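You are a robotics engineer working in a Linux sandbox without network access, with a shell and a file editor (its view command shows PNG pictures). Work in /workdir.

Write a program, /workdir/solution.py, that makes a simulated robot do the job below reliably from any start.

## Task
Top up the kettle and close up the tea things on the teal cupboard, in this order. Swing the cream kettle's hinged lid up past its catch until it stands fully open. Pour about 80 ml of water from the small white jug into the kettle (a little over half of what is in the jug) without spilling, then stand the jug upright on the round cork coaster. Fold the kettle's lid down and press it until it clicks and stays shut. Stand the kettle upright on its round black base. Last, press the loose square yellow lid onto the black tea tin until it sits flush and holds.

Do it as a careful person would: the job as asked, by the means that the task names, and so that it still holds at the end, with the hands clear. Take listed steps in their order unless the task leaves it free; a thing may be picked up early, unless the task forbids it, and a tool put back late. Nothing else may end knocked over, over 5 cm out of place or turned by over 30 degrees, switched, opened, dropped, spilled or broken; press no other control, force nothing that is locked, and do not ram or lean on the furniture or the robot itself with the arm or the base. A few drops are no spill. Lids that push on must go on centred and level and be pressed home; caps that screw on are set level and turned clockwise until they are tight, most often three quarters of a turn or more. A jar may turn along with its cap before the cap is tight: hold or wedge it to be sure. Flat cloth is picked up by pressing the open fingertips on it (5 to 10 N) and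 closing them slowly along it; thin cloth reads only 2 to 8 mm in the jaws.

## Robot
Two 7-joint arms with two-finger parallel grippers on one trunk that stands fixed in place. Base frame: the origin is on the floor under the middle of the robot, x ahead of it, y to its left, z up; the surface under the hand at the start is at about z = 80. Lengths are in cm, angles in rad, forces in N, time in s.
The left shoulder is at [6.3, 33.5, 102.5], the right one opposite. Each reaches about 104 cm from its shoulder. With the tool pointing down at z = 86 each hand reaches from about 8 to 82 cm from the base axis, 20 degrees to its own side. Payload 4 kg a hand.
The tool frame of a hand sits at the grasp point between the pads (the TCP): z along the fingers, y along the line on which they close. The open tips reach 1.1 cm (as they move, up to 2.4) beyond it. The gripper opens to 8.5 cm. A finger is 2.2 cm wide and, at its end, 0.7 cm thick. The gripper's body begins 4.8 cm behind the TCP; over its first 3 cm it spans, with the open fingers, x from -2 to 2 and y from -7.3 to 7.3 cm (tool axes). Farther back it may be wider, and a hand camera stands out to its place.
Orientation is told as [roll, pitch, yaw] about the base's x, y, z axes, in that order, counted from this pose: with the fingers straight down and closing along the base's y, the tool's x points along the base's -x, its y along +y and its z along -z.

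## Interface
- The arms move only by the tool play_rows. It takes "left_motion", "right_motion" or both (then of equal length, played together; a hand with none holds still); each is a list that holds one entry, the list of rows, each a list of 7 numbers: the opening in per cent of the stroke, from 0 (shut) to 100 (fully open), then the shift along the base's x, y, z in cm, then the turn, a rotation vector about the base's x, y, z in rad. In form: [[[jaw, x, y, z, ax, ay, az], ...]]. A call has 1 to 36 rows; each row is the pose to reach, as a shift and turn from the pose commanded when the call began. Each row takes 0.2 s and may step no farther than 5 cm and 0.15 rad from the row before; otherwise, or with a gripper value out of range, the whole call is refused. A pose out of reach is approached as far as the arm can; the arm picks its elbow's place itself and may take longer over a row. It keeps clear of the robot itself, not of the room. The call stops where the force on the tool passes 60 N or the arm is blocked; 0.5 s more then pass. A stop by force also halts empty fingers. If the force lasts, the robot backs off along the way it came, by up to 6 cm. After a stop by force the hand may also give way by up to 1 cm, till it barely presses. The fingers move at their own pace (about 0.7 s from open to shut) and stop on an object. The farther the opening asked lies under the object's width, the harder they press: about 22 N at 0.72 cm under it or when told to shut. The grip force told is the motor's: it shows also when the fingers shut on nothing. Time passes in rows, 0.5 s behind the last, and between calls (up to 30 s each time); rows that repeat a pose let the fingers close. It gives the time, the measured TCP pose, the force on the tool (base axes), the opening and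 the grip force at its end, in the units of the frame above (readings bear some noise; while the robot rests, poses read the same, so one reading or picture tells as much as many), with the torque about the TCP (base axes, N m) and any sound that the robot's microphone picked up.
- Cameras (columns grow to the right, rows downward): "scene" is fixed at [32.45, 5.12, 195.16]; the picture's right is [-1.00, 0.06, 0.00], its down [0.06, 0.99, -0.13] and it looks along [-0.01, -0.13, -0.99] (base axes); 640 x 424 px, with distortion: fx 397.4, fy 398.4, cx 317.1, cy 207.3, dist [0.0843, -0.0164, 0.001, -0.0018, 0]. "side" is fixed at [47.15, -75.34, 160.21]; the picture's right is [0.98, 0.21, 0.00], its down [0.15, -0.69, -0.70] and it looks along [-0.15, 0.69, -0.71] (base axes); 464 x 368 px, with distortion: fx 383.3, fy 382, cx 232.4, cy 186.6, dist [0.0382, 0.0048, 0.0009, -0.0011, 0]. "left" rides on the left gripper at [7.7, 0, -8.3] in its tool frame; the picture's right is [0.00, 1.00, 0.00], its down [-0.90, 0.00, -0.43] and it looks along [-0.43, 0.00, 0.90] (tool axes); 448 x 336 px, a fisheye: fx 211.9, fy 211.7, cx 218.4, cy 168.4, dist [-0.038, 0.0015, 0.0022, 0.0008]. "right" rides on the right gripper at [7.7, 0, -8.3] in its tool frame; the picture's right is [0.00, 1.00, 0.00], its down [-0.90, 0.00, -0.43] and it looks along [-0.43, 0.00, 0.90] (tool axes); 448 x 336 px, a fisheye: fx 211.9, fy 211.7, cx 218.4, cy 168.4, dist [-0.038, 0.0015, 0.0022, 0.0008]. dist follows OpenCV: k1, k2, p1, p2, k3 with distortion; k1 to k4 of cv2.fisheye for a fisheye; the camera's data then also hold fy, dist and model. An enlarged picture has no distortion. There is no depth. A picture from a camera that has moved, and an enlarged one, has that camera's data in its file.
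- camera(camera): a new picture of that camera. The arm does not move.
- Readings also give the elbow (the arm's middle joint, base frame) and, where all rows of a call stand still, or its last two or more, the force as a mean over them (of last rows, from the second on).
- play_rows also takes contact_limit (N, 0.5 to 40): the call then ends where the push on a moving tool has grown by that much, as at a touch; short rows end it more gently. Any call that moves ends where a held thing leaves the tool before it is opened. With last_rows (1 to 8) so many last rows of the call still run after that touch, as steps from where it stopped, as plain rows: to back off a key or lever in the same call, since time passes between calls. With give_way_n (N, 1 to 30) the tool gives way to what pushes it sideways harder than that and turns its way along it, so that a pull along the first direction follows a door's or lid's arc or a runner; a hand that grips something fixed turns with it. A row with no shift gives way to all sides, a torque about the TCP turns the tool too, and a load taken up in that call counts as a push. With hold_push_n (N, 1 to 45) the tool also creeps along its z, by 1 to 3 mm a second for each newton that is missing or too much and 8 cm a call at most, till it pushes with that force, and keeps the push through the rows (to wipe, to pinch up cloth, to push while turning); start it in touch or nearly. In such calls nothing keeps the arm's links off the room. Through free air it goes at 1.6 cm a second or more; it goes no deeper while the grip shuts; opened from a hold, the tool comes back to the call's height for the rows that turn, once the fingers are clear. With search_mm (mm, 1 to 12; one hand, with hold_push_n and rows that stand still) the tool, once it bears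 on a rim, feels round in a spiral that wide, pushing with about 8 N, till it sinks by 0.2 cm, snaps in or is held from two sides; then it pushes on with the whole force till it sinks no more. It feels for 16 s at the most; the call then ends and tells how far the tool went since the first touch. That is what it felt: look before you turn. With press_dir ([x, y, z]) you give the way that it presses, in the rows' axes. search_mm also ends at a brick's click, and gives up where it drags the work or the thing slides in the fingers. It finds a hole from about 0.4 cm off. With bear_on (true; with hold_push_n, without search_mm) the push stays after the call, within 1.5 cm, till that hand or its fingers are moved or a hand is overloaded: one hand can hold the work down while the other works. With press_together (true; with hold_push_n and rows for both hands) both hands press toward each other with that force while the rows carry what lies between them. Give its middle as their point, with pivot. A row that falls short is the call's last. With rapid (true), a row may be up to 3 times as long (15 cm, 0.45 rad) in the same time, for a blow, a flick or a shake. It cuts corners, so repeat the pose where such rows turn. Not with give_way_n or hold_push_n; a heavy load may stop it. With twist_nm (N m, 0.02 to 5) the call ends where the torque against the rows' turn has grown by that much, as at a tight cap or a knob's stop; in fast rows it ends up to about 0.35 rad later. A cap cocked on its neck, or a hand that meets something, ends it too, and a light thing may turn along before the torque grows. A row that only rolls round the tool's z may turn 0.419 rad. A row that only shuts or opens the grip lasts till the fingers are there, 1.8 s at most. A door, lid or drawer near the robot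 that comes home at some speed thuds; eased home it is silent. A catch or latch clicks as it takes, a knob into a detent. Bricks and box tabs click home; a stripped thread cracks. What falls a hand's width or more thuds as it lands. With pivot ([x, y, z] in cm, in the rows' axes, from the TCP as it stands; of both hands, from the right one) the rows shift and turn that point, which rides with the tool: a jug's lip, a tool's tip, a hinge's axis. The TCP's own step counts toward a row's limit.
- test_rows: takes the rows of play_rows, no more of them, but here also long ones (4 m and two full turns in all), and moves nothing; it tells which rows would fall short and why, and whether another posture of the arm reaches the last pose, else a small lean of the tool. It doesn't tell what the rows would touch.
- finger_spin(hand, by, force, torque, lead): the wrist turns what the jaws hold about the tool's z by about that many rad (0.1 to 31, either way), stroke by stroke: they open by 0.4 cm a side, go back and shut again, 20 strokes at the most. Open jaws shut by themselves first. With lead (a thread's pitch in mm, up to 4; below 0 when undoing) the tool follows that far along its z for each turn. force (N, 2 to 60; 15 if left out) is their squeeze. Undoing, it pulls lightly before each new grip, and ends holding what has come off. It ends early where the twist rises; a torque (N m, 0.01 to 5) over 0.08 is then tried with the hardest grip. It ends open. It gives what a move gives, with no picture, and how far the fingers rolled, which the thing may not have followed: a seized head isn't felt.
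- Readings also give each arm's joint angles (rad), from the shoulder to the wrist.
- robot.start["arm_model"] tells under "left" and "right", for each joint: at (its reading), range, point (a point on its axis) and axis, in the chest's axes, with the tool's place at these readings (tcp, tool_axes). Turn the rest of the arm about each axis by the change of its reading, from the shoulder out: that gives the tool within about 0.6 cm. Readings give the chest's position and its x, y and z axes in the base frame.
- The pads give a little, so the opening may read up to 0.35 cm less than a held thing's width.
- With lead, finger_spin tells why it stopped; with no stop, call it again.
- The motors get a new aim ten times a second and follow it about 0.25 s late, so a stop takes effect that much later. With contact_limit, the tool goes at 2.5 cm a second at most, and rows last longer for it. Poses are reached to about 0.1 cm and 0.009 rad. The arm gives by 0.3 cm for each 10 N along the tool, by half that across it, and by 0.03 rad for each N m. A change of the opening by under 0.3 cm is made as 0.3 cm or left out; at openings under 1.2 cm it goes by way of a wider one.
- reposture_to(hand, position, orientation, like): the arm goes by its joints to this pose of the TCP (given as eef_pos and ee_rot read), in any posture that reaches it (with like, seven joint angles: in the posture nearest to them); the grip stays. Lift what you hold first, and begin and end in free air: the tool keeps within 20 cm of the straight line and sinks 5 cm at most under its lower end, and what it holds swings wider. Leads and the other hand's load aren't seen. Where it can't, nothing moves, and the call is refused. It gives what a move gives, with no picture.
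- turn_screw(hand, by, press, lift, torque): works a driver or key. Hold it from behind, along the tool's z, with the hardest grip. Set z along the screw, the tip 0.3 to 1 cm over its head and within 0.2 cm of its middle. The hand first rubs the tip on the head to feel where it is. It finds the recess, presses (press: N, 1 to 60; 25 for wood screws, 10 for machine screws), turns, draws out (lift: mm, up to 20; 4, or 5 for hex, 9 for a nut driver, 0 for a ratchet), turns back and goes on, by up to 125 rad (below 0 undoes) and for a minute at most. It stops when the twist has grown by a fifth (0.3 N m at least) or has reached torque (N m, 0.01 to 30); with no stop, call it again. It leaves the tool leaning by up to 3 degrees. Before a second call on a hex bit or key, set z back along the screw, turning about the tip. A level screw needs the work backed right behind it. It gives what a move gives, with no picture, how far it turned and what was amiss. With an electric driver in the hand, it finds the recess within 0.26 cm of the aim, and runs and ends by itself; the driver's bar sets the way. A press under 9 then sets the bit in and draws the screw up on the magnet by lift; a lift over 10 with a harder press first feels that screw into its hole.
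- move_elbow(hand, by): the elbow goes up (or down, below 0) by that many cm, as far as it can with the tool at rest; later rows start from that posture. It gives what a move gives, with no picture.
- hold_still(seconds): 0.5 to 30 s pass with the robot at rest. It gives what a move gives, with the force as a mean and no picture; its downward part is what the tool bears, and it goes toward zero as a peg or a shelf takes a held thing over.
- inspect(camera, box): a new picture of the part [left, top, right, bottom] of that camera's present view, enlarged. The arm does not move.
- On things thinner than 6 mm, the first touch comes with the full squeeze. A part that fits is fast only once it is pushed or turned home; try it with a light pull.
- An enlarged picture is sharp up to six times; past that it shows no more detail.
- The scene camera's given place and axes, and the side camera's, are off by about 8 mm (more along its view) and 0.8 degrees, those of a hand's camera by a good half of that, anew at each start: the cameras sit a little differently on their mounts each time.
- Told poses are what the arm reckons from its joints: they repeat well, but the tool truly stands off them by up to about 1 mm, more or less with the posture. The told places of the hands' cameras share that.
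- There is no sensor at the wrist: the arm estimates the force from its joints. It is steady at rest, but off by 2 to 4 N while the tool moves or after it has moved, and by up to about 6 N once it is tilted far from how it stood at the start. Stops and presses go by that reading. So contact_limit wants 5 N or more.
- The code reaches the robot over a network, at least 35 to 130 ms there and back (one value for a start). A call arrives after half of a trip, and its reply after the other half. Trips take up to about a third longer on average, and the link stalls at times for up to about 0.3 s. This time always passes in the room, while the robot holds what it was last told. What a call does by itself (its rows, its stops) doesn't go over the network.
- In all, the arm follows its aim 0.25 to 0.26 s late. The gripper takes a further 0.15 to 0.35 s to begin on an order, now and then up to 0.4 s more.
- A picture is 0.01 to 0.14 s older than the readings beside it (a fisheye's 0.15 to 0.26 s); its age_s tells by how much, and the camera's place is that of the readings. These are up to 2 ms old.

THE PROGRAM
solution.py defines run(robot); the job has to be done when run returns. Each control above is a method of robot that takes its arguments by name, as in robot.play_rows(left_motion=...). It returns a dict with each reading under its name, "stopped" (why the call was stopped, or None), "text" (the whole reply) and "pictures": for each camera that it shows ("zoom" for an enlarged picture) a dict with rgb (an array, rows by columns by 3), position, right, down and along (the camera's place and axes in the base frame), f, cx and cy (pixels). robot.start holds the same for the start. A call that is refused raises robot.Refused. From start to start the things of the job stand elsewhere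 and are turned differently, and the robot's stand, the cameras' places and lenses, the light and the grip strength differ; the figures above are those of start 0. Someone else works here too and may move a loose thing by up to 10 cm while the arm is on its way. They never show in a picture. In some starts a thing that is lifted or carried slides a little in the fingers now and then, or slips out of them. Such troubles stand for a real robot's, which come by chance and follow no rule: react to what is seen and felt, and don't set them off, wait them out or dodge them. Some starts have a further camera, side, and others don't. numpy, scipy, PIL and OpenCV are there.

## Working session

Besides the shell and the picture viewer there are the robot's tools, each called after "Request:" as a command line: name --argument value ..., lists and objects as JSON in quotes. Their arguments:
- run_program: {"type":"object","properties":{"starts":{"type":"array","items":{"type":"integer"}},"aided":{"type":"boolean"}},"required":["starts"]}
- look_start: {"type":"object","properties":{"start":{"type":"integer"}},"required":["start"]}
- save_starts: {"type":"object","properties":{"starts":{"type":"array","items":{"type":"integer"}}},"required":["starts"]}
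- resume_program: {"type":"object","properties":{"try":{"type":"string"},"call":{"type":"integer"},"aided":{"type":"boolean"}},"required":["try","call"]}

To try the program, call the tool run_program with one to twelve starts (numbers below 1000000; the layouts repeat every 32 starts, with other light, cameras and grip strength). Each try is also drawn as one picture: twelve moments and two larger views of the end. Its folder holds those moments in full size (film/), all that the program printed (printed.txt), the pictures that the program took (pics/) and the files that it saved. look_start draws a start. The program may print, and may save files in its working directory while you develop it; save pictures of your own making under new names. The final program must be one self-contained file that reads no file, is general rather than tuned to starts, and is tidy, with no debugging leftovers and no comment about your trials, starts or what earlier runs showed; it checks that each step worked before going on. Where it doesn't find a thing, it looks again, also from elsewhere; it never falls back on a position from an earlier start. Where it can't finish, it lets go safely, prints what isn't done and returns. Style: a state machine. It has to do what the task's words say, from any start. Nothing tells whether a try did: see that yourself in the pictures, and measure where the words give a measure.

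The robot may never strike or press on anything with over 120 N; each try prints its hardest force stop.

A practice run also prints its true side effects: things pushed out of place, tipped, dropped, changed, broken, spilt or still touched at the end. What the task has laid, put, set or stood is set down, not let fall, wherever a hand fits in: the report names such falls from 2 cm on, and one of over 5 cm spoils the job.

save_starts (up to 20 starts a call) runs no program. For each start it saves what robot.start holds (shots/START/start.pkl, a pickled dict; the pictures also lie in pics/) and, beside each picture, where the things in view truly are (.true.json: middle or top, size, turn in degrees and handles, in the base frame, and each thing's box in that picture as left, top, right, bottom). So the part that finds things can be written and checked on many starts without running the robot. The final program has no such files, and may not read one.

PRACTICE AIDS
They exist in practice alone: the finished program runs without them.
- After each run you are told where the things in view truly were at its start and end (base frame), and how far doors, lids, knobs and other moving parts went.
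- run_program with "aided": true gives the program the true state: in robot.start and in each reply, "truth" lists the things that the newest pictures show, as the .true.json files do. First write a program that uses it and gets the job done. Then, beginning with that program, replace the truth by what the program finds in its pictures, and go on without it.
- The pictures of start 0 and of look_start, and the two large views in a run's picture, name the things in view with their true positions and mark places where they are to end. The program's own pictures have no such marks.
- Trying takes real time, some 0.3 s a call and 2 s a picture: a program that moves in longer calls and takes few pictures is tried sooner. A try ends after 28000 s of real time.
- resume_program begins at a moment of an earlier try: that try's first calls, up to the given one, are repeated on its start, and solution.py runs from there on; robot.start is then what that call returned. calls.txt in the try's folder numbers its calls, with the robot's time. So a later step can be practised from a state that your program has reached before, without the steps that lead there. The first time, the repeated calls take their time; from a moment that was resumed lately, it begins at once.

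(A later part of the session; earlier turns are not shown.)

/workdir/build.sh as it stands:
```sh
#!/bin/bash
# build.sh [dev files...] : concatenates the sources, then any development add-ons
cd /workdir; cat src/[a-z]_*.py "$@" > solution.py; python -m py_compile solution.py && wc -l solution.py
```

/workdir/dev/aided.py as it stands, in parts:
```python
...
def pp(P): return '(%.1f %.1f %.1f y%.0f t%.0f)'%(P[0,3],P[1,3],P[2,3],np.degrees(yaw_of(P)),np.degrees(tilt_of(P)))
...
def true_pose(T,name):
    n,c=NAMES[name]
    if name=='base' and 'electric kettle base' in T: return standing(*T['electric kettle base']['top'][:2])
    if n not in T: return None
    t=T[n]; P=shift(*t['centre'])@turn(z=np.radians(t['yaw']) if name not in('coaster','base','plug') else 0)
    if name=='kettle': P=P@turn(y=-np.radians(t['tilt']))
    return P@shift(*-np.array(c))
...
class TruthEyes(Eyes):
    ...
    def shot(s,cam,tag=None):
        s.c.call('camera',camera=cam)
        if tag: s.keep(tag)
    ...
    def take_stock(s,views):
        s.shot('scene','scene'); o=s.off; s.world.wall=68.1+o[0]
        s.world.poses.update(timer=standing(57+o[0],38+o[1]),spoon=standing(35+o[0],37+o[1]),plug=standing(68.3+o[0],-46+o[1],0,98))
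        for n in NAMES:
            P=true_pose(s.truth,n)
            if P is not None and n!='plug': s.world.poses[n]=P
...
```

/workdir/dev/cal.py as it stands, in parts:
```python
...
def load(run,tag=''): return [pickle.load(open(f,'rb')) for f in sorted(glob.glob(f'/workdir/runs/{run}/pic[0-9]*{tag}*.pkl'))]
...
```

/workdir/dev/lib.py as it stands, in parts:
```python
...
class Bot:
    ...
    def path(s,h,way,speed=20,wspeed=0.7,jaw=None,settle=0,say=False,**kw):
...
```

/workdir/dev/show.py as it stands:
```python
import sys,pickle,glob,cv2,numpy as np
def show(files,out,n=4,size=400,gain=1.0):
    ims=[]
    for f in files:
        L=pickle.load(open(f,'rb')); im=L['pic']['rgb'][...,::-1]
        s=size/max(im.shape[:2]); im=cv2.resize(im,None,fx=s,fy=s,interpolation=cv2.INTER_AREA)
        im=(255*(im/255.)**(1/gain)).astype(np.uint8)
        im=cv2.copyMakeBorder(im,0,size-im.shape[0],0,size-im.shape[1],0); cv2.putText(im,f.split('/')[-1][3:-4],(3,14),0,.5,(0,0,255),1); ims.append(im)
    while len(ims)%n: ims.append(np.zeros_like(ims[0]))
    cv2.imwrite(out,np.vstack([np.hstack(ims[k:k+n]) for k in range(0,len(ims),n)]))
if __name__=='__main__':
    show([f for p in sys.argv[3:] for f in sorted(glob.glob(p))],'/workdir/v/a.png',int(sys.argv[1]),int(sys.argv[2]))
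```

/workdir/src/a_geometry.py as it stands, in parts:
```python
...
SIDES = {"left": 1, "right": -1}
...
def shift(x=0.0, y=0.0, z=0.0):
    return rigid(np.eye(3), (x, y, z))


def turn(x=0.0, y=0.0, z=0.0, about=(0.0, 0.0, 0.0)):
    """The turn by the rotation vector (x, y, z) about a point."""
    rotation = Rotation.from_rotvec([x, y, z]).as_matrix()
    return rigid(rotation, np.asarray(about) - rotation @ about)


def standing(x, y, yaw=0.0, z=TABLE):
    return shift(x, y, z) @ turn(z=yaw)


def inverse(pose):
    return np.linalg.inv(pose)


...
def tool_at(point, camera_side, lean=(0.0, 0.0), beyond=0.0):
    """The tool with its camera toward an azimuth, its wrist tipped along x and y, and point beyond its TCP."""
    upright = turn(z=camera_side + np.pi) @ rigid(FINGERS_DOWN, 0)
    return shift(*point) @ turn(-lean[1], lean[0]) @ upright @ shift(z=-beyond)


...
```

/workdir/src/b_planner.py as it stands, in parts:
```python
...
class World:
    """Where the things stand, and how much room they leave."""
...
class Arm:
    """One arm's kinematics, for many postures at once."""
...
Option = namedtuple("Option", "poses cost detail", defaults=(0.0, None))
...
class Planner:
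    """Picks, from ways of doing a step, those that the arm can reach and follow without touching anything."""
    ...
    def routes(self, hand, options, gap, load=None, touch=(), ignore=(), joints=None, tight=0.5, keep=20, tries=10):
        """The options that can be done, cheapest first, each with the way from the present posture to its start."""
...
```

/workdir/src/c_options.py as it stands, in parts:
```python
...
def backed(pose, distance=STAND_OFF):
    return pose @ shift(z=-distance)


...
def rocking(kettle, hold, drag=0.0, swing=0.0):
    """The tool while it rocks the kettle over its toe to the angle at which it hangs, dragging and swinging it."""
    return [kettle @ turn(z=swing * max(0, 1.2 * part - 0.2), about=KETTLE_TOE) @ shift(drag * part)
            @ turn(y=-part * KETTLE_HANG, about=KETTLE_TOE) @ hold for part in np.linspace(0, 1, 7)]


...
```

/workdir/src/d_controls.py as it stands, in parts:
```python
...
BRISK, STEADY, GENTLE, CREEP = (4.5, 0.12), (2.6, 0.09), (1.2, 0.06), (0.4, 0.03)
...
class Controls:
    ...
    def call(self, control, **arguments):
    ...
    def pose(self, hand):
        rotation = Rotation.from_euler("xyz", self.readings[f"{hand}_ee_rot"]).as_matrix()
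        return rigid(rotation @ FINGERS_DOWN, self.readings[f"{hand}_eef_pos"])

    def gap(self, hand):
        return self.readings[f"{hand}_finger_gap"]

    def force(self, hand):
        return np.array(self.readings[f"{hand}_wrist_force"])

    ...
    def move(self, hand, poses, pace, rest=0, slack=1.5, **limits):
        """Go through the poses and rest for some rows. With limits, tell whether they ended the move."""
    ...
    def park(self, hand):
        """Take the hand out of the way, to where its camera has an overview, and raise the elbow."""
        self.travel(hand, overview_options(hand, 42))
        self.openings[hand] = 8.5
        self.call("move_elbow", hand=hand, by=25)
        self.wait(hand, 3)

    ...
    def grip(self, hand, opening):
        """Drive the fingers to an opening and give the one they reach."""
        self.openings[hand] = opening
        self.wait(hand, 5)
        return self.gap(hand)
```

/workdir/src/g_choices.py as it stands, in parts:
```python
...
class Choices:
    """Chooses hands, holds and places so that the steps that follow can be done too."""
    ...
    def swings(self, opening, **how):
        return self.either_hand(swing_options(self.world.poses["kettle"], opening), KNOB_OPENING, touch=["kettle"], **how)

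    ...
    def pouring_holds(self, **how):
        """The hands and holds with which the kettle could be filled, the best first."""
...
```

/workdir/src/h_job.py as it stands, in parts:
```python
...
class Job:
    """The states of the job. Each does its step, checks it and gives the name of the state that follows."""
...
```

View /workdir/runs/021_start69/film.png

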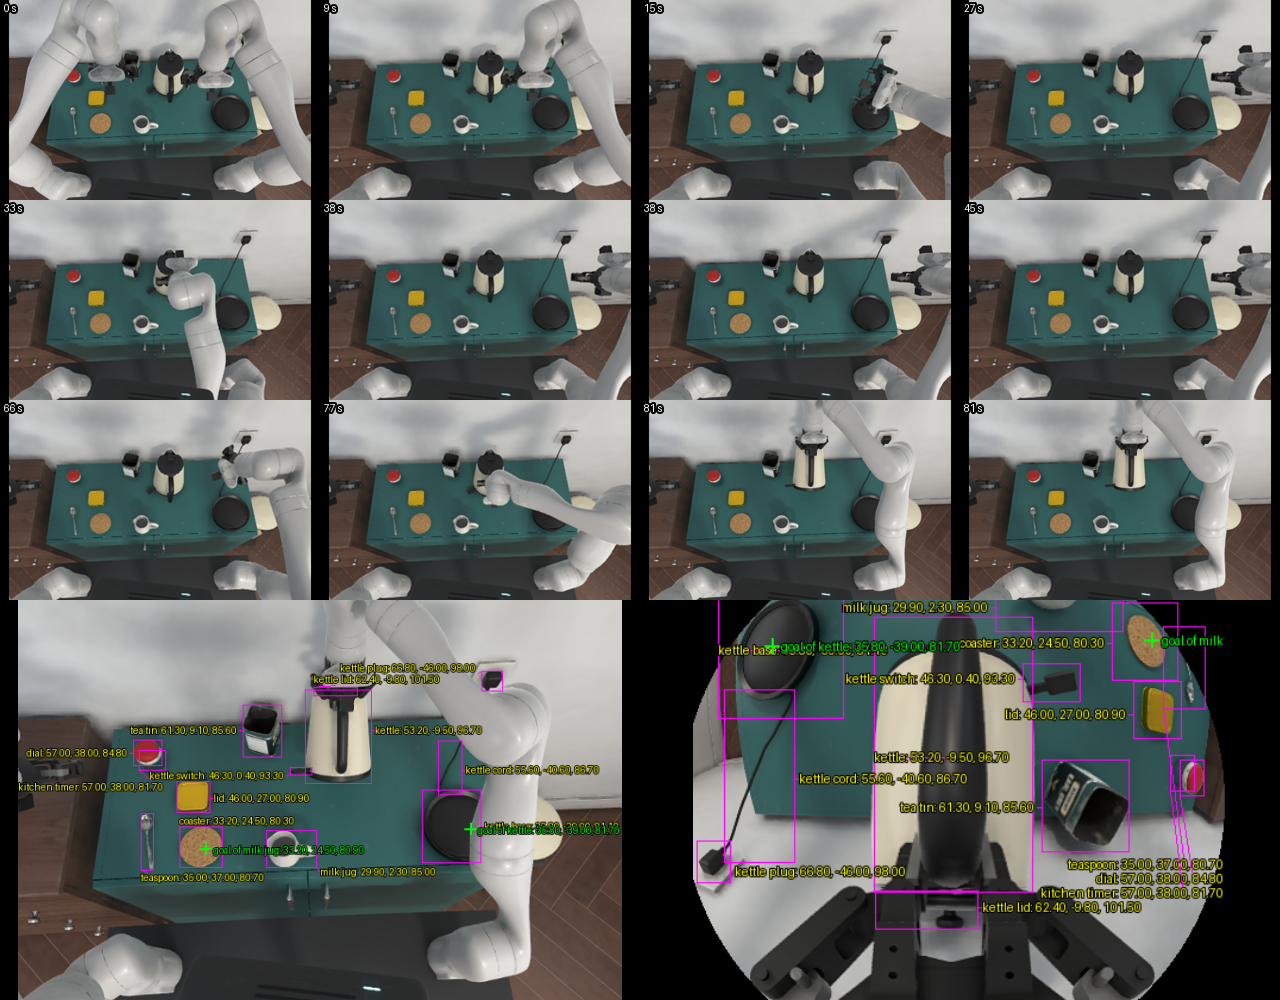

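```bash
cd /workdir && cat last.sh; grep -h -E "F |F\[" runs/00[6-9]_*/printed.txt runs/01[01]_*/printed.txt | cut -c1-220 | head -70
```

```text
ls -d /workdir/runs/* | tail -${1:-1}
at right t 5.7 p [54.92, -9.61, 103.84] r [0.0, 0.005, 0.0] F [1.0, 0.5, 1.6] M [-0.08, 0.25, -0.26] gap 4.72 gf 0.1 q [0.456, 0.579, 0.024, 1.086, -0.016, 1.482, 2.709]
grip right t 8.0 p [54.92, -9.65, 103.88] r [0.0, 0.005, 0.0] F [0.9, -0.7, 2.0] M [-0.14, 0.24, -0.25] gap 2.41 gf 31.0 q [0.456, 0.579, 0.026, 1.084, -0.016, 1.484, 2.709]
1 right t 8.9 p [54.91, -9.63, 103.91] r [0.0, 0.001, 0.0] F [1.3, -1.3, 1.3] M [-0.36, 0.15, -0.18] gap 2.41 gf 31.1 q [0.456, 0.576, 0.026, 1.087, -0.014, 1.48, 2.709]
2 right t 9.6 p [54.87, -9.61, 104.02] r [0.0, 0.0, 0.001] F [2.6, -1.1, 0.1] M [-0.18, 0.05, -0.17] gap 2.41 gf 30.5 q [0.457, 0.572, 0.024, 1.087, -0.014, 1.48, 2.709]
3 right t 10.4 p [54.83, -9.61, 104.13] r [0.0, 0.0, 0.0] F [2.6, -1.5, 1.1] M [-0.13, 0.06, -0.19] gap 2.41 gf 31.0 q [0.457, 0.572, 0.024, 1.086, -0.014, 1.484, 2.707]
4 right t 11.2 p [54.77, -9.59, 104.28] r [0.0, 0.0, 0.0] F [2.7, 0.9, -0.2] M [-0.23, 0.09, -0.2] gap 2.41 gf 31.3 q [0.457, 0.571, 0.024, 1.084, -0.014, 1.487, 2.707]
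6 right t 12.0 p [54.68, -9.59, 104.53] r [0.0, 0.0, 0.0] F [3.7, -0.5, 0.4] M [0.0, 0.29, -0.16] gap 2.41 gf 30.7 q [0.457, 0.569, 0.024, 1.08, -0.012, 1.492, 2.705]
8 right t 12.8 p [54.53, -9.6, 104.81] r [0.0, 0.001, 0.0] F [0.6, -1.7, -0.2] M [0.07, 0.11, -0.24] gap 2.41 gf 30.8 q [0.459, 0.565, 0.023, 1.075, -0.012, 1.503, 2.704]
12 right t 13.6 p [54.31, -9.6, 105.31] r [0.0, 0.0, 0.0] F [2.6, -0.6, -0.6] M [-0.03, 0.19, -0.27] gap 2.41 gf 30.6 q [0.459, 0.559, 0.021, 1.072, -0.012, 1.511, 2.702]
20 right t 14.5 p [53.76, -9.59, 106.22] r [0.002, 0.0, 0.0] F [3.5, 0.4, 0.0] M [0.05, 0.04, -0.15] gap 2.41 gf 31.1 q [0.463, 0.543, 0.019, 1.072, -0.01, 1.527, 2.695]
30 right t 15.5 p [52.76, -9.6, 107.32] r [0.002, -0.002, 0.0] F [3.4, 0.4, 2.4] M [0.01, -0.09, -0.21] gap 2.41 gf 31.2 q [0.469, 0.517, 0.016, 1.079, -0.009, 1.543, 2.686]
45 right t 16.7 p [51.11, -9.59, 108.51] r [0.002, -0.002, 0.0] F [4.8, 0.1, 3.4] M [-0.06, 0.02, -0.1] gap 2.41 gf 31.4 q [0.482, 0.476, 0.009, 1.107, -0.003, 1.555, 2.669]
60 right t 17.9 p [49.12, -9.59, 109.27] r [0.002, 0.0, 0.0] F [3.2, -0.1, 4.6] M [0.01, 0.1, -0.03] gap 2.41 gf 30.4 q [0.494, 0.433, 0.0, 1.154, -0.002, 1.555, 2.648]
70 right t 18.9 p [47.82, -9.56, 109.42] r [0.002, 0.0, 0.0] F [1.7, -1.2, 3.4] M [0.22, -0.11, 0.03] gap 2.41 gf 30.9 q [0.503, 0.403, -0.005, 1.194, 0.002, 1.543, 2.634]
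78 right t 19.8 p [46.65, -9.56, 109.37] r [0.002, 0.0, 0.002] F [1.2, -0.3, 5.1] M [0.25, -0.08, 0.04] gap 2.41 gf 31.1 q [0.511, 0.377, -0.012, 1.234, 0.002, 1.531, 2.62]
82 right t 20.6 p [46.22, -9.56, 109.35] r [0.002, -0.002, 0.002] F [3.2, 0.9, 4.6] M [0.09, -0.08, -0.03] gap 2.41 gf 30.8 q [0.515, 0.367, -0.014, 1.251, 0.003, 1.522, 2.615]
open right t 23.5 p [46.22, -9.55, 109.35] r [0.002, -0.002, 0.002] F [0.3, 0.4, 1.2] M [0.05, 0.02, -0.05] gap 4.64 gf 0.0 q [0.515, 0.368, -0.016, 1.25, 0.005, 1.522, 2.615]
free right t 27.1 p [46.2, -9.55, 117.09] r [0.002, -0.002, 0.002] F [0.8, -0.3, 0.6] M [0.07, 0.06, -0.03] gap 4.64 gf 0.2 q [0.51, 0.384, -0.026, 0.977, 0.009, 1.778, 2.611]
behind right t 29.8 p [44.45, -9.63, 111.36] r [0.0, 0.0, 0.0] F [-0.2, -0.2, 1.3] M [0.03, 0.02, -0.14] gap 0.0 gf 24.7 q [0.511, 0.33, -0.047, 1.241, 0.016, 1.571, 2.587]
push right t 30.6 p [45.18, -9.65, 111.44] r [0.0, 0.0, 0.0] F [0.6, -0.7, 0.8] M [0.12, 0.16, -0.11] gap 0.0 gf 24.3 q [0.506, 0.346, -0.045, 1.216, 0.016, 1.58, 2.594]
push right t 31.3 p [45.92, -9.62, 111.47] r [0.0, -0.002, 0.0] F [-0.4, -0.4, 1.7] M [0.05, 0.06, -0.21] gap 0.0 gf 24.5 q [0.499, 0.361, -0.044, 1.194, 0.016, 1.587, 2.602]
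push right t 32.1 p [46.59, -9.59, 111.45] r [0.002, -0.002, 0.0] F [0.6, 0.2, 2.1] M [0.0, 0.24, -0.11] gap 0.0 gf 23.9 q [0.492, 0.375, -0.044, 1.171, 0.016, 1.593, 2.609]
push right t 32.9 p [47.28, -9.62, 111.42] r [0.0, 0.0, 0.0] F [-0.8, 0.7, 0.7] M [-0.18, 0.0, -0.11] gap 0.0 gf 23.9 q [0.485, 0.391, -0.044, 1.148, 0.016, 1.6, 2.616]
push right t 33.7 p [47.99, -9.59, 111.41] r [0.0, 0.0, 0.0] F [-1.1, -0.9, 1.5] M [0.06, -0.08, -0.05] gap 0.0 gf 23.9 q [0.48, 0.408, -0.042, 1.122, 0.016, 1.611, 2.623]
push right t 34.5 p [48.69, -9.63, 111.49] r [0.002, -0.002, 0.0] F [-0.4, 0.1, 1.3] M [-0.12, 0.02, -0.03] gap 0.0 gf 24.3 q [0.473, 0.422, -0.042, 1.098, 0.017, 1.62, 2.632]
push right t 35.2 p [49.4, -9.6, 111.35] r [0.0, 0.0, 0.002] F [-0.3, -0.1, 1.5] M [-0.03, -0.02, -0.09] gap 0.0 gf 23.7 q [0.468, 0.442, -0.042, 1.073, 0.017, 1.627, 2.639]
push right t 36.0 p [50.07, -9.58, 111.46] r [0.002, 0.0, 0.0] F [-0.1, -0.1, 0.4] M [0.11, -0.11, -0.1] gap 0.0 gf 24.0 q [0.463, 0.457, -0.04, 1.045, 0.017, 1.637, 2.644]
push right t 36.8 p [50.79, -9.61, 111.43] r [0.002, 0.0, 0.0] F [0.6, 0.2, 1.4] M [0.11, 0.02, -0.09] gap 0.0 gf 24.0 q [0.476, 0.473, -0.002, 1.021, 0.0, 1.648, 2.663]
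push right t 37.6 p [51.51, -9.62, 111.37] r [0.002, 0.0, 0.002] F [0.2, 0.8, 0.6] M [-0.01, -0.11, -0.1] gap 0.0 gf 24.7 q [0.471, 0.49, -0.002, 0.993, 0.0, 1.656, 2.67]
push right t 38.4 p [52.15, -9.61, 111.37] r [0.002, 0.0, 0.0] F [0.6, 1.0, 0.7] M [0.01, -0.02, -0.13] gap 0.0 gf 23.9 q [0.464, 0.508, -0.002, 0.965, 0.0, 1.669, 2.676]
push right t 39.1 p [52.89, -9.64, 111.43] r [0.002, 0.0, 0.0] F [-0.7, 0.8, 0.8] M [0.0, -0.23, 0.03] gap 0.0 gf 24.5 q [0.457, 0.527, -0.002, 0.932, 0.0, 1.682, 2.683]
push right t 39.9 p [53.62, -9.59, 111.38] r [0.002, 0.0, 0.0] F [0.4, 0.2, 0.9] M [0.0, -0.1, -0.05] gap 0.0 gf 23.8 q [0.452, 0.546, -0.002, 0.901, 0.0, 1.693, 2.688]
push right t 40.7 p [54.29, -9.64, 111.44] r [0.002, 0.0, 0.0] F [-0.7, 1.0, 1.0] M [-0.07, -0.12, 0.05] gap 0.0 gf 24.3 q [0.447, 0.564, -0.002, 0.867, 0.0, 1.709, 2.693]
at right t 5.3 p [45.09, -9.56, 98.7] r [0.0, 0.005, 0.0] F [1.0, 0.4, 0.1] M [-0.04, 0.24, -0.18] gap 5.11 gf 0.1 q [0.529, 0.403, -0.01, 1.545, 0.002, 1.199, 2.602]
grip right t 7.5 p [45.08, -9.58, 98.74] r [0.0, 0.003, -0.002] F [0.6, 0.5, 0.9] M [-0.12, 0.02, -0.27] gap 2.38 gf 30.6 q [0.529, 0.401, -0.01, 1.545, 0.002, 1.199, 2.601]
1 right t 8.5 p [45.1, -9.62, 99.25] r [-0.002, 0.014, 0.0] F [0.4, -0.5, -9.7] M [-0.05, 0.35, -0.18] gap 2.38 gf 30.7 q [0.524, 0.403, -0.012, 1.524, 0.0, 1.227, 2.606]
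3 right t 11.5 p [45.11, -9.63, 101.72] r [0.004, -0.002, 0.002] F [1.0, 0.9, -11.2] M [-0.05, 0.39, 0.02] gap 2.38 gf 31.0 q [0.522, 0.374, -0.017, 1.489, 0.003, 1.278, 2.604]
3 right t 15.2 p [45.11, -9.63, 101.72] r [0.004, -0.002, 0.002] F [1.1, 1.0, -11.2] M [-0.05, 0.39, 0.02] gap 2.38 gf 31.4 q [0.522, 0.372, -0.017, 1.489, 0.003, 1.276, 2.602]
0 right t 16.8 p [45.05, -9.6, 98.94] r [0.004, -0.017, 0.002] F [-0.6, 1.3, -2.5] M [-0.15, -0.33, 0.15] gap 2.38 gf 30.6 q [0.524, 0.386, -0.024, 1.564, 0.016, 1.175, 2.592]
off right t 20.6 p [45.06, -9.58, 106.68] r [0.002, -0.002, 0.002] F [-0.9, 0.1, 0.0] M [-0.09, -0.08, -0.14] gap 5.11 gf 0.0 q [0.508, 0.349, -0.042, 1.361, 0.014, 1.428, 2.595]
at right t 23.3 p [41.0, -9.61, 97.56] r [0.0, 0.002, 0.004] F [-0.5, -0.2, 1.2] M [0.11, -0.05, -0.08] gap 5.11 gf 0.1 q [0.552, 0.337, -0.047, 1.686, 0.016, 1.121, 2.541]
grip right t 25.4 p [40.99, -9.61, 97.6] r [0.0, 0.0, 0.004] F [-0.2, -0.3, 2.8] M [0.08, 0.2, -0.06] gap 2.38 gf 30.8 q [0.552, 0.335, -0.047, 1.686, 0.017, 1.121, 2.541]
1 right t 26.4 p [41.07, -9.64, 98.33] r [0.0, 0.007, 0.001] F [1.8, -0.4, -7.5] M [0.06, 0.37, -0.1] gap 2.38 gf 30.7 q [0.546, 0.333, -0.049, 1.665, 0.014, 1.15, 2.545]
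3 right t 29.4 p [40.97, -9.6, 100.59] r [0.0, 0.005, 0.004] F [0.2, 0.0, -8.1] M [0.13, 0.11, -0.03] gap 2.38 gf 30.8 q [0.545, 0.311, -0.054, 1.62, 0.014, 1.216, 2.545]
3 right t 33.1 p [40.97, -9.61, 100.6] r [0.0, 0.005, 0.004] F [0.2, 0.0, -8.0] M [0.13, 0.11, -0.03] gap 2.38 gf 31.2 q [0.545, 0.309, -0.054, 1.62, 0.014, 1.216, 2.545]
0 right t 34.6 p [40.91, -9.56, 97.64] r [0.002, -0.007, 0.003] F [-2.0, 0.1, -0.7] M [-0.05, -0.05, 0.05] gap 2.38 gf 30.9 q [0.545, 0.33, -0.059, 1.693, 0.024, 1.114, 2.532]
off right t 37.8 p [40.97, -9.59, 105.63] r [-0.003, 0.0, 0.003] F [0.2, 0.9, 0.3] M [-0.04, -0.07, -0.1] gap 5.11 gf 0.0 q [0.532, 0.276, -0.075, 1.501, 0.023, 1.367, 2.534]
at right t 41.7 p [43.73, -9.61, 98.42] r [-0.004, -0.9, 0.0] F [-0.7, 1.5, 2.2] M [-0.1, 0.16, 0.05] gap 5.11 gf 0.0 q [0.918, 0.229, -0.15, 2.311, 1.529, 0.787, 0.81]
grip right t 43.9 p [43.7, -9.6, 98.43] r [-0.004, -0.9, 0.0] F [-0.6, 1.2, 2.0] M [0.04, 0.09, 0.25] gap 2.41 gf 31.1 q [0.918, 0.227, -0.152, 2.313, 1.531, 0.787, 0.81]
1 right t 45.0 p [43.76, -9.7, 99.37] r [-0.005, -0.89, 0.002] F [1.0, 0.8, -9.4] M [-0.17, 0.42, 0.1] gap 2.41 gf 30.5 q [0.906, 0.197, -0.152, 2.29, 1.47, 0.775, 0.894]
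3 right t 47.9 p [43.76, -9.67, 101.4] r [0.0, -0.895, 0.002] F [-0.9, 1.3, -9.6] M [-0.1, 0.07, 0.03] gap 2.41 gf 30.6 q [0.899, 0.15, -0.157, 2.262, 1.4, 0.78, 0.995]
3 right t 51.6 p [43.77, -9.67, 101.4] r [0.0, -0.895, 0.002] F [-0.9, 1.4, -9.6] M [-0.12, 0.06, 0.01] gap 2.41 gf 30.7 q [0.899, 0.15, -0.157, 2.262, 1.4, 0.78, 0.995]
0 right t 53.2 p [43.73, -9.58, 98.46] r [0.0, -0.902, 0.002] F [-1.1, 0.8, -1.2] M [-0.26, 0.11, -0.04] gap 2.41 gf 30.6 q [0.911, 0.227, -0.157, 2.314, 1.538, 0.787, 0.805]
off right t 56.0 p [37.43, -9.65, 103.45] r [0.002, -0.902, 0.002] F [0.2, 1.0, 1.0] M [-0.04, 0.0, -0.03] gap 5.15 gf 0.1 q [1.012, 0.051, -0.265, 2.292, 1.22, 0.941, 1.021]
at right t 58.5 p [40.55, -9.56, 92.84] r [0.0, -0.902, 0.002] F [0.4, 1.5, 1.4] M [-0.08, 0.16, -0.06] gap 5.15 gf 0.0 q [0.998, 0.382, -0.197, 2.429, 1.695, 0.887, 0.443]
grip right t 60.7 p [40.53, -9.55, 92.87] r [0.0, -0.902, 0.0] F [0.4, 1.5, 1.4] M [-0.32, 0.33, -0.06] gap 2.27 gf 30.6 q [0.998, 0.382, -0.197, 2.429, 1.691, 0.887, 0.443]
1 right t 61.7 p [40.67, -9.53, 93.6] r [-0.002, -0.888, 0.0] F [0.5, 0.4, -8.7] M [-0.05, 0.26, -0.02] gap 2.27 gf 30.8 q [0.984, 0.347, -0.197, 2.409, 1.646, 0.86, 0.52]
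3 right t 64.7 p [40.57, -9.49, 95.83] r [-0.002, -0.894, 0.0] F [0.8, 1.0, -6.7] M [-0.15, 0.37, 0.05] gap 2.27 gf 30.8 q [0.981, 0.279, -0.202, 2.382, 1.559, 0.853, 0.641]
3 right t 68.3 p [40.57, -9.49, 95.83] r [-0.002, -0.894, 0.0] F [0.8, 1.0, -6.6] M [-0.15, 0.36, 0.05] gap 2.27 gf 30.7 q [0.981, 0.278, -0.202, 2.382, 1.559, 0.853, 0.641]
0 right t 69.9 p [40.4, -9.44, 92.96] r [0.0, -0.911, 0.003] F [-1.9, 1.0, -1.6] M [-0.17, -0.18, 0.1] gap 2.27 gf 31.0 q [1.002, 0.384, -0.206, 2.431, 1.691, 0.902, 0.435]
off right t 73.7 p [34.22, -9.54, 97.82] r [0.0, -0.901, 0.002] F [0.1, 1.5, 0.8] M [-0.01, -0.05, -0.16] gap 5.11 gf 0.1 q [1.126, 0.194, -0.312, 2.407, 1.321, 0.993, 0.677]
at right t 7.1 p [29.5, -12.51, 98.67] r [-0.014, -0.25, 0.004] F [-0.6, 1.4, -1.2] M [-0.31, -0.13, -0.07] gap 5.13 gf 0.0 q [0.639, -0.016, -0.274, 2.115, 0.257, 0.913, 2.087]
grip right t 9.2 p [29.51, -12.56, 98.7] r [-0.014, -0.25, 0.0] F [0.7, -3.1, 0.2] M [-0.03, -0.14, -0.33] gap 2.37 gf 21.7 q [0.639, -0.016, -0.272, 2.114, 0.257, 0.915, 2.084]
tilted right t 13.9 p [40.78, -13.1, 104.06] r [0.017, 0.276, 0.005] F [-4.4, 0.3, 1.1] M [-0.03, -0.02, -0.21] gap 2.37 gf 21.3 q [0.346, 0.415, -0.115, 1.389, -0.087, 1.581, 2.7]
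1 right t 14.8 p [40.87, -13.13, 104.52] r [0.014, 0.279, 0.002] F [-0.6, 1.9, -13.3] M [-0.35, 0.05, -0.24] gap 2.37 gf 21.8 q [0.346, 0.417, -0.115, 1.372, -0.087, 1.6, 2.693]
5 right t 18.3 p [40.95, -13.11, 108.91] r [0.013, 0.274, 0.002] F [0.9, 1.0, -14.1] M [-0.18, 0.15, -0.14] gap 2.37 gf 22.0 q [0.344, 0.4, -0.124, 1.255, -0.086, 1.73, 2.674]
5 right t 24.8 p [40.89, -13.12, 108.97] r [0.013, 0.274, 0.002] F [0.9, 0.1, -14.1] M [-0.17, 0.23, -0.18] gap 2.37 gf 21.5 q [0.349, 0.398, -0.113, 1.257, -0.087, 1.73, 2.677]
0 right t 27.1 p [40.89, -13.12, 104.19] r [0.012, 0.27, 0.002] F [-0.6, 1.6, -8.5] M [-0.23, 0.14, -0.11] gap 2.37 gf 22.0 q [0.367, 0.412, -0.086, 1.386, -0.094, 1.583, 2.702]
back right t 31.9 p [29.51, -12.55, 98.8] r [-0.01, -0.242, 0.002] F [1.3, -1.6, -7.4] M [0.06, 0.24, -0.17] gap 2.37 gf 21.6 q [0.637, -0.016, -0.267, 2.11, 0.243, 0.918, 2.103]
off right t 34.8 p [27.46, -12.49, 106.41] r [-0.01, -0.251, 0.002] F [0.1, 0.4, -0.8] M [-0.14, 0.04, -0.06] gap 5.13 gf 0.0 q [0.651, -0.129, -0.281, 1.944, 0.185, 1.183, 2.15]
```

```bash
cd /workdir && python dev/show.py 4 400 'runs/018_start3/pic*base*' 'runs/018_start8/pic*base*' 'runs/018_start10/pic*base*' 'runs/018_start16/pic*base*' 'runs/018_start18/pic*base*' 'runs/021_start74/pic*study_base*' && ls runs/018_start3 runs/021_start74 | tr '\n' ' '
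```

```text
runs/018_start3: calls.txt film film.png pic000_base.pkl pic001_base.pkl pics printed.txt solution.py  runs/021_start74: calls.txt film film.png log.txt pic000_finger.pkl pic001_finger.pkl pic002_survey.pkl pic003_survey.pkl pic004_finger.pkl pic005_finger.pkl pic006_survey.pkl pic007_survey.pkl pic008_scene.pkl pic009_study_kettle.pkl pic010_reach_kettle.pkl pic011_study_kettle.pkl pic012_study_jug.pkl pic013_study_coaster.pkl pic014_reach_jug.pkl pic015_held_jug.pkl pic016_held_jug.pkl pic017_study_jug.pkl pic018_reach_jug.pkl pic019_held_jug.pkl pic020_held_jug.pkl pic021_held_jug.pkl pic022_held_jug.pkl pic023_study_jug.pkl pic024_reach_kettle.pkl pic025_study_kettle.pkl pic026_study_base.pkl pic027_reach_kettle.pkl pic028_held_kettle.pkl pic029_held_kettle.pkl pic030_study_kettle.pkl pic031_move_kettle_base.pkl pic032_survey.pkl pic033_survey.pkl pic034_survey.pkl pic035_survey.pkl pic036_scene.pkl pic037_study_base.pkl pic038_reach_kettle.pkl pic039_held_kettle.pkl pic040_survey.pkl pic041_survey.pkl pic042_survey.pkl pic043_survey.pkl pic044_scene.pkl pic045_study_base.pkl pic046_reach_kettle.pkl pic047_held_kettle.pkl pics printed.txt solution.py 
```

View /workdir/v/a.png

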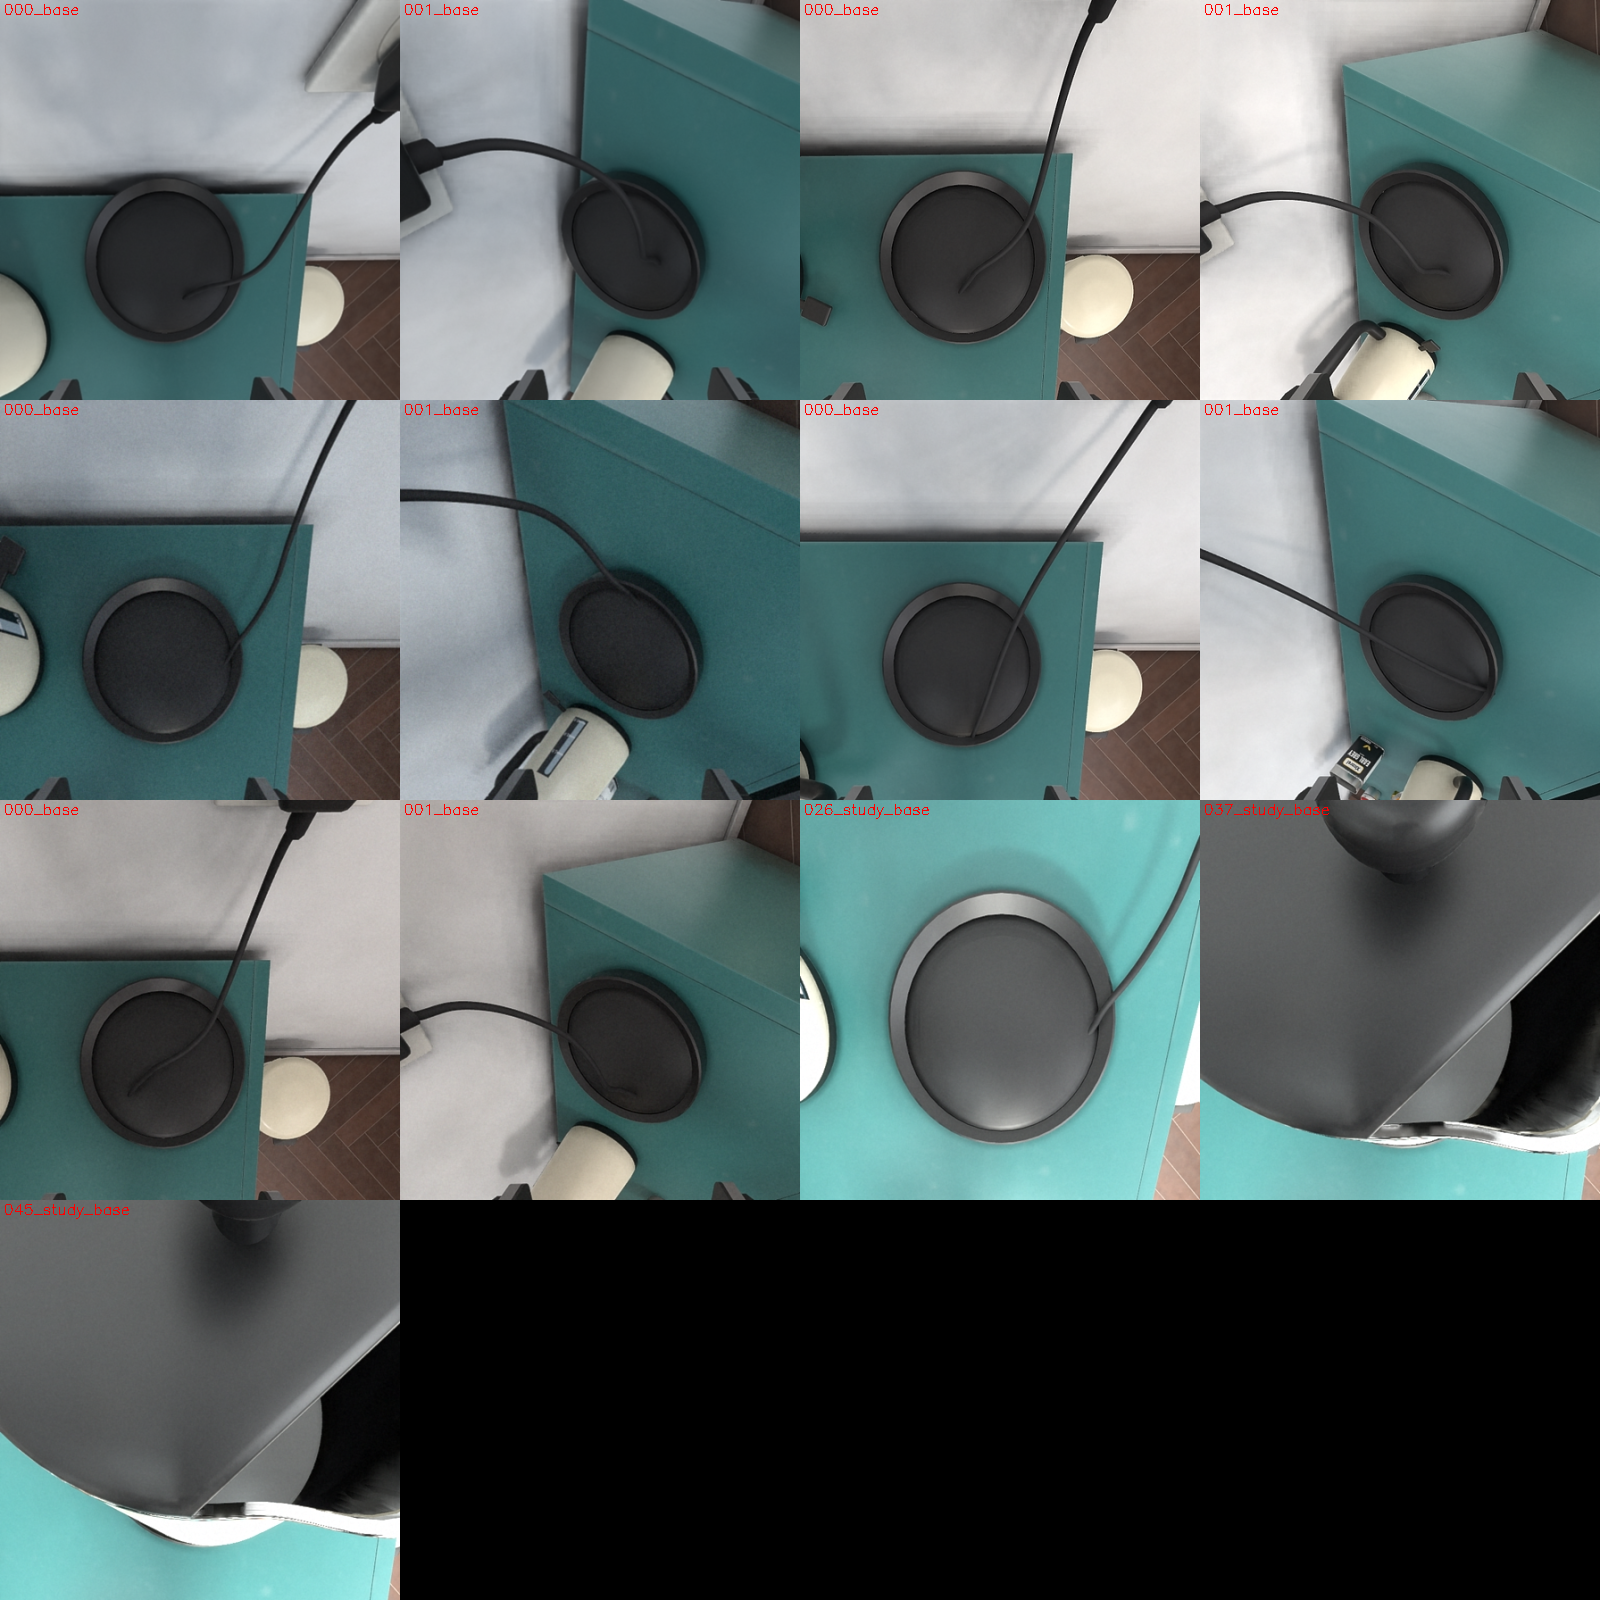

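```bash
cd /workdir && cat > dev/x4.py <<'EOF'
def run(robot):
    job=Job(robot); job.eyes.job=job; job.state='x'; c=job.controls; e=job.eyes
    for h in SIDES: c.park(h)
    e.shot('scene'); e.take_stock([]); K=job.world.poses['kettle']; h='right'
    def st(tag,P):
        e.shot(h); T=e.truth; Q=true_pose(T,'kettle'); print(tag,pp(Q),'want',pp(P),'F',c.force(h),'gap',c.gap(h),'gf',c.readings[h+'_gripper_force'])
    for lean in (0.0,0.5):
        hold=tool_at((8.3,0,18.7),np.pi,(lean,0))
        r=job.planner.routes(h,[Option([backed(K@hold,6),K@hold])],5,touch=['kettle'],tight=0.1)[0]
        c.openings[h]=5; c.move(h,r.way,BRISK); c.move(h,r.poses[1:],GENTLE); c.grip(h,0); st('grip',K)
        for tag,M,a in(('y-8',shift(y=-8),0),('x-8',shift(-8),0),('yaw',np.eye(4),1.0),('y+8',shift(y=8),0),('x+8 yaw',shift(8),-1.0)):
            way=[shift(*(M[:3,3]*p))@K@turn(z=a*p) for p in np.linspace(0,1,9)[1:]]; K=way[-1]
            c.move(h,[shift(z=0.15)@P@hold for P in way],GENTLE,rest=2); st(tag,K)
        c.grip(h,5); c.move(h,[backed(c.pose(h),6)],GENTLE); st('off',K); K=true_pose(e.truth,'kettle'); job.world.poses['kettle']=K
    for ang in (30,38):
      for u,z in ((8.3,18.7),(7.7,19.2)):
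        hold=tool_at((u,0,z),np.pi,(0.25,0)); c.move(h,[backed(K@hold,4),K@hold],GENTLE); c.grip(h,0)
        globals()['KETTLE_HANG']=np.radians(ang); rock=rocking(K,hold,5); c.move(h,rock[1:]+[shift(z=3.5)@rock[-1]],GENTLE,rest=3)
        c.call('hold_still',seconds=5); e.shot(h); Q=true_pose(e.truth,'kettle'); H=inverse(Q)@c.pose(h)
        print(ang,u,z,pp(Q),'hold',H[:3,3],'F',c.force(h),'M',c.readings[h+'_moment'],'gap',c.gap(h))
        c.move(h,[shift(z=.8)@rock[-1]]+rock[::-1],GENTLE,rest=1); c.grip(h,5); c.move(h,[backed(c.pose(h),6)],GENTLE); st('off',K); K=true_pose(e.truth,'kettle')
Eyes=TruthEyes
EOF
./build.sh dev/aided.py dev/x4.py
```

```text
1169 solution.py
```

Request:
run_program --starts '[69]' --aided true

```text
start 69: the program crashed; ended at 135 s after 65 calls; force stops 0; side effects: none; picture: runs/022_start69/film.png
truly, at the start (base frame, cm): kettle lid middle [53.4, -9.7, 99.9], turned to -0.0 degrees (shut 0.0, open 82.0); milk jug middle [29.9, 2.3, 85.0], turned -100.0 degrees; kettle middle [50.6, -9.6, 89.8], turned 180.0 degrees; coaster middle [33.2, 24.5, 80.3], turned 106.0 degrees; electric kettle base top [35.8, -39.0, 81.7], turned 22.0 degrees; tea tin middle [61.3, 9.1, 85.6], turned -19.0 degrees; kettle switch middle [48.2, 0.1, 82.2], turned to -0.0 degrees (shut 0.0, open 14.0); lid middle [46.0, 27.0, 80.9], turned 0.0 degrees
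truly, at the end (base frame, cm): kettle lid middle [55.2, -9.1, 99.9], turned to -0.0 degrees (shut 0.0, open 82.0); milk jug middle [29.9, 2.3, 85.0], turned -100.0 degrees; kettle middle [52.4, -9.2, 89.8], turned -177.0 degrees; coaster middle [33.2, 24.5, 80.3], turned 106.0 degrees; electric kettle base top [35.8, -39.0, 81.7], turned 22.0 degrees; tea tin middle [61.3, 9.1, 85.6], turned -19.0 degrees; kettle switch middle [49.5, 0.4, 82.2], turned to 0.0 degrees (shut 0.0, open 14.0); kettle cord middle [55.6, -40.6, 86.7]; teaspoon middle [35.0, 37.0, 80.7], turned 10.0 degrees; dial middle [57.0, 38.0, 84.8], turned to 0.0 degrees (shut 0.0, open 355.0); lid middle [46.0, 27.0, 80.9], turned 0.0 degrees; kitchen timer middle [57.0, 38.0, 81.7], turned -90.0 degrees; kettle base middle [35.8, -39.0, 81.1], turned -68.0 degrees; kettle plug middle [66.8, -46.0, 98.0], turned -90.0 degrees; teapot middle [39.6, 75.0, 91.9], turned 0.0 degrees
truly, parts that move: kettle lid turns from 0 (shut) to 82 (open) degrees: -0 at the start, -0 to -0 on the way, -0 at the end; kettle switch turns from 0 (shut) to 14 (open) degrees: -0 at the start, -0 to -0 on the way, 0 at the end; dial turns from 0 (shut) to 355 (open) degrees: 0 at the start, 0 to 0 on the way, 0 at the end
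8] -179.0 t 62.9
x-8 (45.2 -17.5 80.0 y-179 t0) want (45.2 -17.5 80.0 y-179 t0) F [ 1.   0.  -8.3] gap 2.36 gf 33.2
     MOVED kettle [42.4, -17.5, 89.8] -179.0 [43.7, -20.0, 90.0] -122.0 t 67.8
yaw (45.1 -17.8 80.2 y-122 t1) want (45.2 -17.5 80.0 y-122 t0) F [-2.9 -1.7 -6.4] gap 2.36 gf 32.8
     MOVED kettle [43.7, -20.0, 90.0] -122.0 [43.7, -12.1, 90.0] -122.0 t 70.6
y+8 (45.1 -9.9 80.2 y-122 t1) want (45.2 -9.5 80.0 y-122 t0) F [-1.8 -4.1 -6. ] gap 2.36 gf 32.4
     MOVED kettle [43.7, -12.1, 90.0] -122.0 [50.2, -9.3, 89.9] -178.0 t 75.5
x+8 yaw (52.8 -9.2 80.1 y-178 t1) want (53.2 -9.5 80.0 y-179 t0) F [-2.6  1.1 -4.1] gap 2.36 gf 32.6
off (53.2 -9.4 80.0 y-179 t0) want (53.2 -9.5 80.0 y-179 t0) F [ 0.7 -1.   2. ] gap 5.03 gf 0.0
     MOVED kettle [50.4, -9.4, 89.8] -179.0 [51.9, -9.4, 97.1] -179.0 t 89.2
30 8.3 18.7 (49.6 -9.4 87.2 y-179 t29) hold [ 8.33 -0.02 18.66] F [  0.4  -0.1 -12.5] M [0.03, 0.22, -0.1] gap 2.36
     MOVED kettle [51.9, -9.4, 97.1] -179.0 [50.8, -9.4, 89.8] -179.0 t 98.5
off (53.6 -9.4 80.0 y-179 t0) want (53.2 -9.4 80.0 y-179 t0) F [-1.2 -0.4  1.2] gap 5.03 gf 0.1
     MOVED kettle [50.8, -9.5, 89.8] -179.0 [52.5, -9.3, 97.0] -179.0 t 113.5
30 7.7 19.2 (50.4 -9.3 87.0 y-179 t28) hold [ 7.68  0.04 19.22] F [ -0.1  -1.2 -12.3] M [0.33, 0.14, -0.14] gap 2.36
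     MOVED kettle [52.5, -9.3, 97.0] -179.0 [50.5, -9.5, 89.9] -179.0 t 122.7
off (53.2 -9.4 80.0 y-179 t0) want (53.6 -9.4 80.0 y-179 t0) F [ 0.6 -0.4  0.3] gap 5.03 gf 0.1
     MOVED kettle [50.4, -9.4, 89.8] -179.0 [52.4, -9.2, 89.8] -177.0 t 134.9
     ~ stopped in row 7 (right hand): the held thing left the tool; the commanded pose is now the measured one
Traceback (most recent call last):
  File "solution.py", line 1165, in run
    globals()['KETTLE_HANG']=np.radians(ang); rock=rocking(K,hold,5); c.move(h,rock[1:]+[shift(z=3.5)@rock[-1]],GENTLE,rest=3)
                                                                      ~~~~~~^^^^^^^^^^^^^^^^^^^^^^^^^^^^^^^^^^^^^^^^^^^^^^^^^^
  File "solution.py", line 519, in move
    stopped = self.play(hand, np.concatenate([rows] + [rows[-1:]] * rest)[:36], **limits)
  File "solution.py", line 507, in play
    raise Slipped("the thing slipped out of the fingers")
<run_path>.Slipped: the thing slipped out of the fingers
```

```bash
cd /workdir && cat tab.py && cat > dev/stats1.py <<'EOF'
import sys,time,pickle; sys.path.insert(0,'/workdir')
exec(''.join(open(f'/workdir/src/{n}.py').read() for n in('a_geometry','b_planner','c_options','g_choices')))
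s=pickle.load(open('/workdir/shots/0/start.pkl','rb')); w=World(); w.wall=73
pl=Planner(w,{h:Arm(s['arm_model'][h],np.array(s['chest position'])) for h in SIDES}); ch=Choices(w,pl)
L=pickle.load(open('/workdir/runs/021_start64/pic007_survey.pkl','rb')); pl.joints=dict(L['joints']); print(L['joints'])
out={}
for x in map(int,sys.argv[1:]):
  for y in (-24,-16,-8,0,8):
    row=[]
    for yaw in range(0,360,45):
        w.poses=dict(kettle=standing(x,y,np.radians(yaw))); w.kettle_open=True
        H=ch.pouring_holds(tight=1.0); w.kettle_open=False; S=ch.swings(True,tight=.5)
        row.append('%d/%d %3.1f s%3.1f'%(sum(h[1]=='left' for h in H),sum(h[1]=='right' for h in H),H[0][0] if H else 9.9,S[0].cost if S else 9.9))
    print(x,'%3d'%y,' | '.join(row),flush=True)
EOF
(python dev/stats1.py 36 48 60 > /tmp/s1.txt 2>&1 &); (python dev/stats1.py 42 54 > /tmp/s2.txt 2>&1 &); sleep 1; echo
```

```text
import json,pickle,glob,sys
import numpy as np
def truth(i):
    T={}
    for c in ['scene','side','left','right']:
        try:
            for t in json.load(open(f'shots/{i}/pics/000_{c}.true.json'))['things']: T[t['name']]=t
        except Exception as e: pass
    return T
if __name__=='__main__':
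  names=set()
  for i in range(32):
    T=truth(i); names|=set(T)
    s=pickle.load(open(f'shots/{i}/start.pkl','rb'))
    def f(n,k='centre'):
        if n not in T: return '   --   --   --'
        t=T[n]; return '%5.1f %5.1f %4.0f'%(t[k][0],t[k][1],t.get('yaw',0))
    print('%2d'%i,'K',f('kettle'),'| J',f('milk jug'),'| C',f('coaster'),'| B',f('electric kettle base','top'),'| T',f('tea tin'),'| L',f('lid'),'| hands',np.round(s['left_eef_pos'][:2]),np.round(s['right_eef_pos'][:2]),np.round(s['left_ee_rot'],1),np.round(s['right_ee_rot'],1), T['kettle']['size'],T['milk jug']['size'],T['kettle']['foot_top_z'][0])
  print(names)
```

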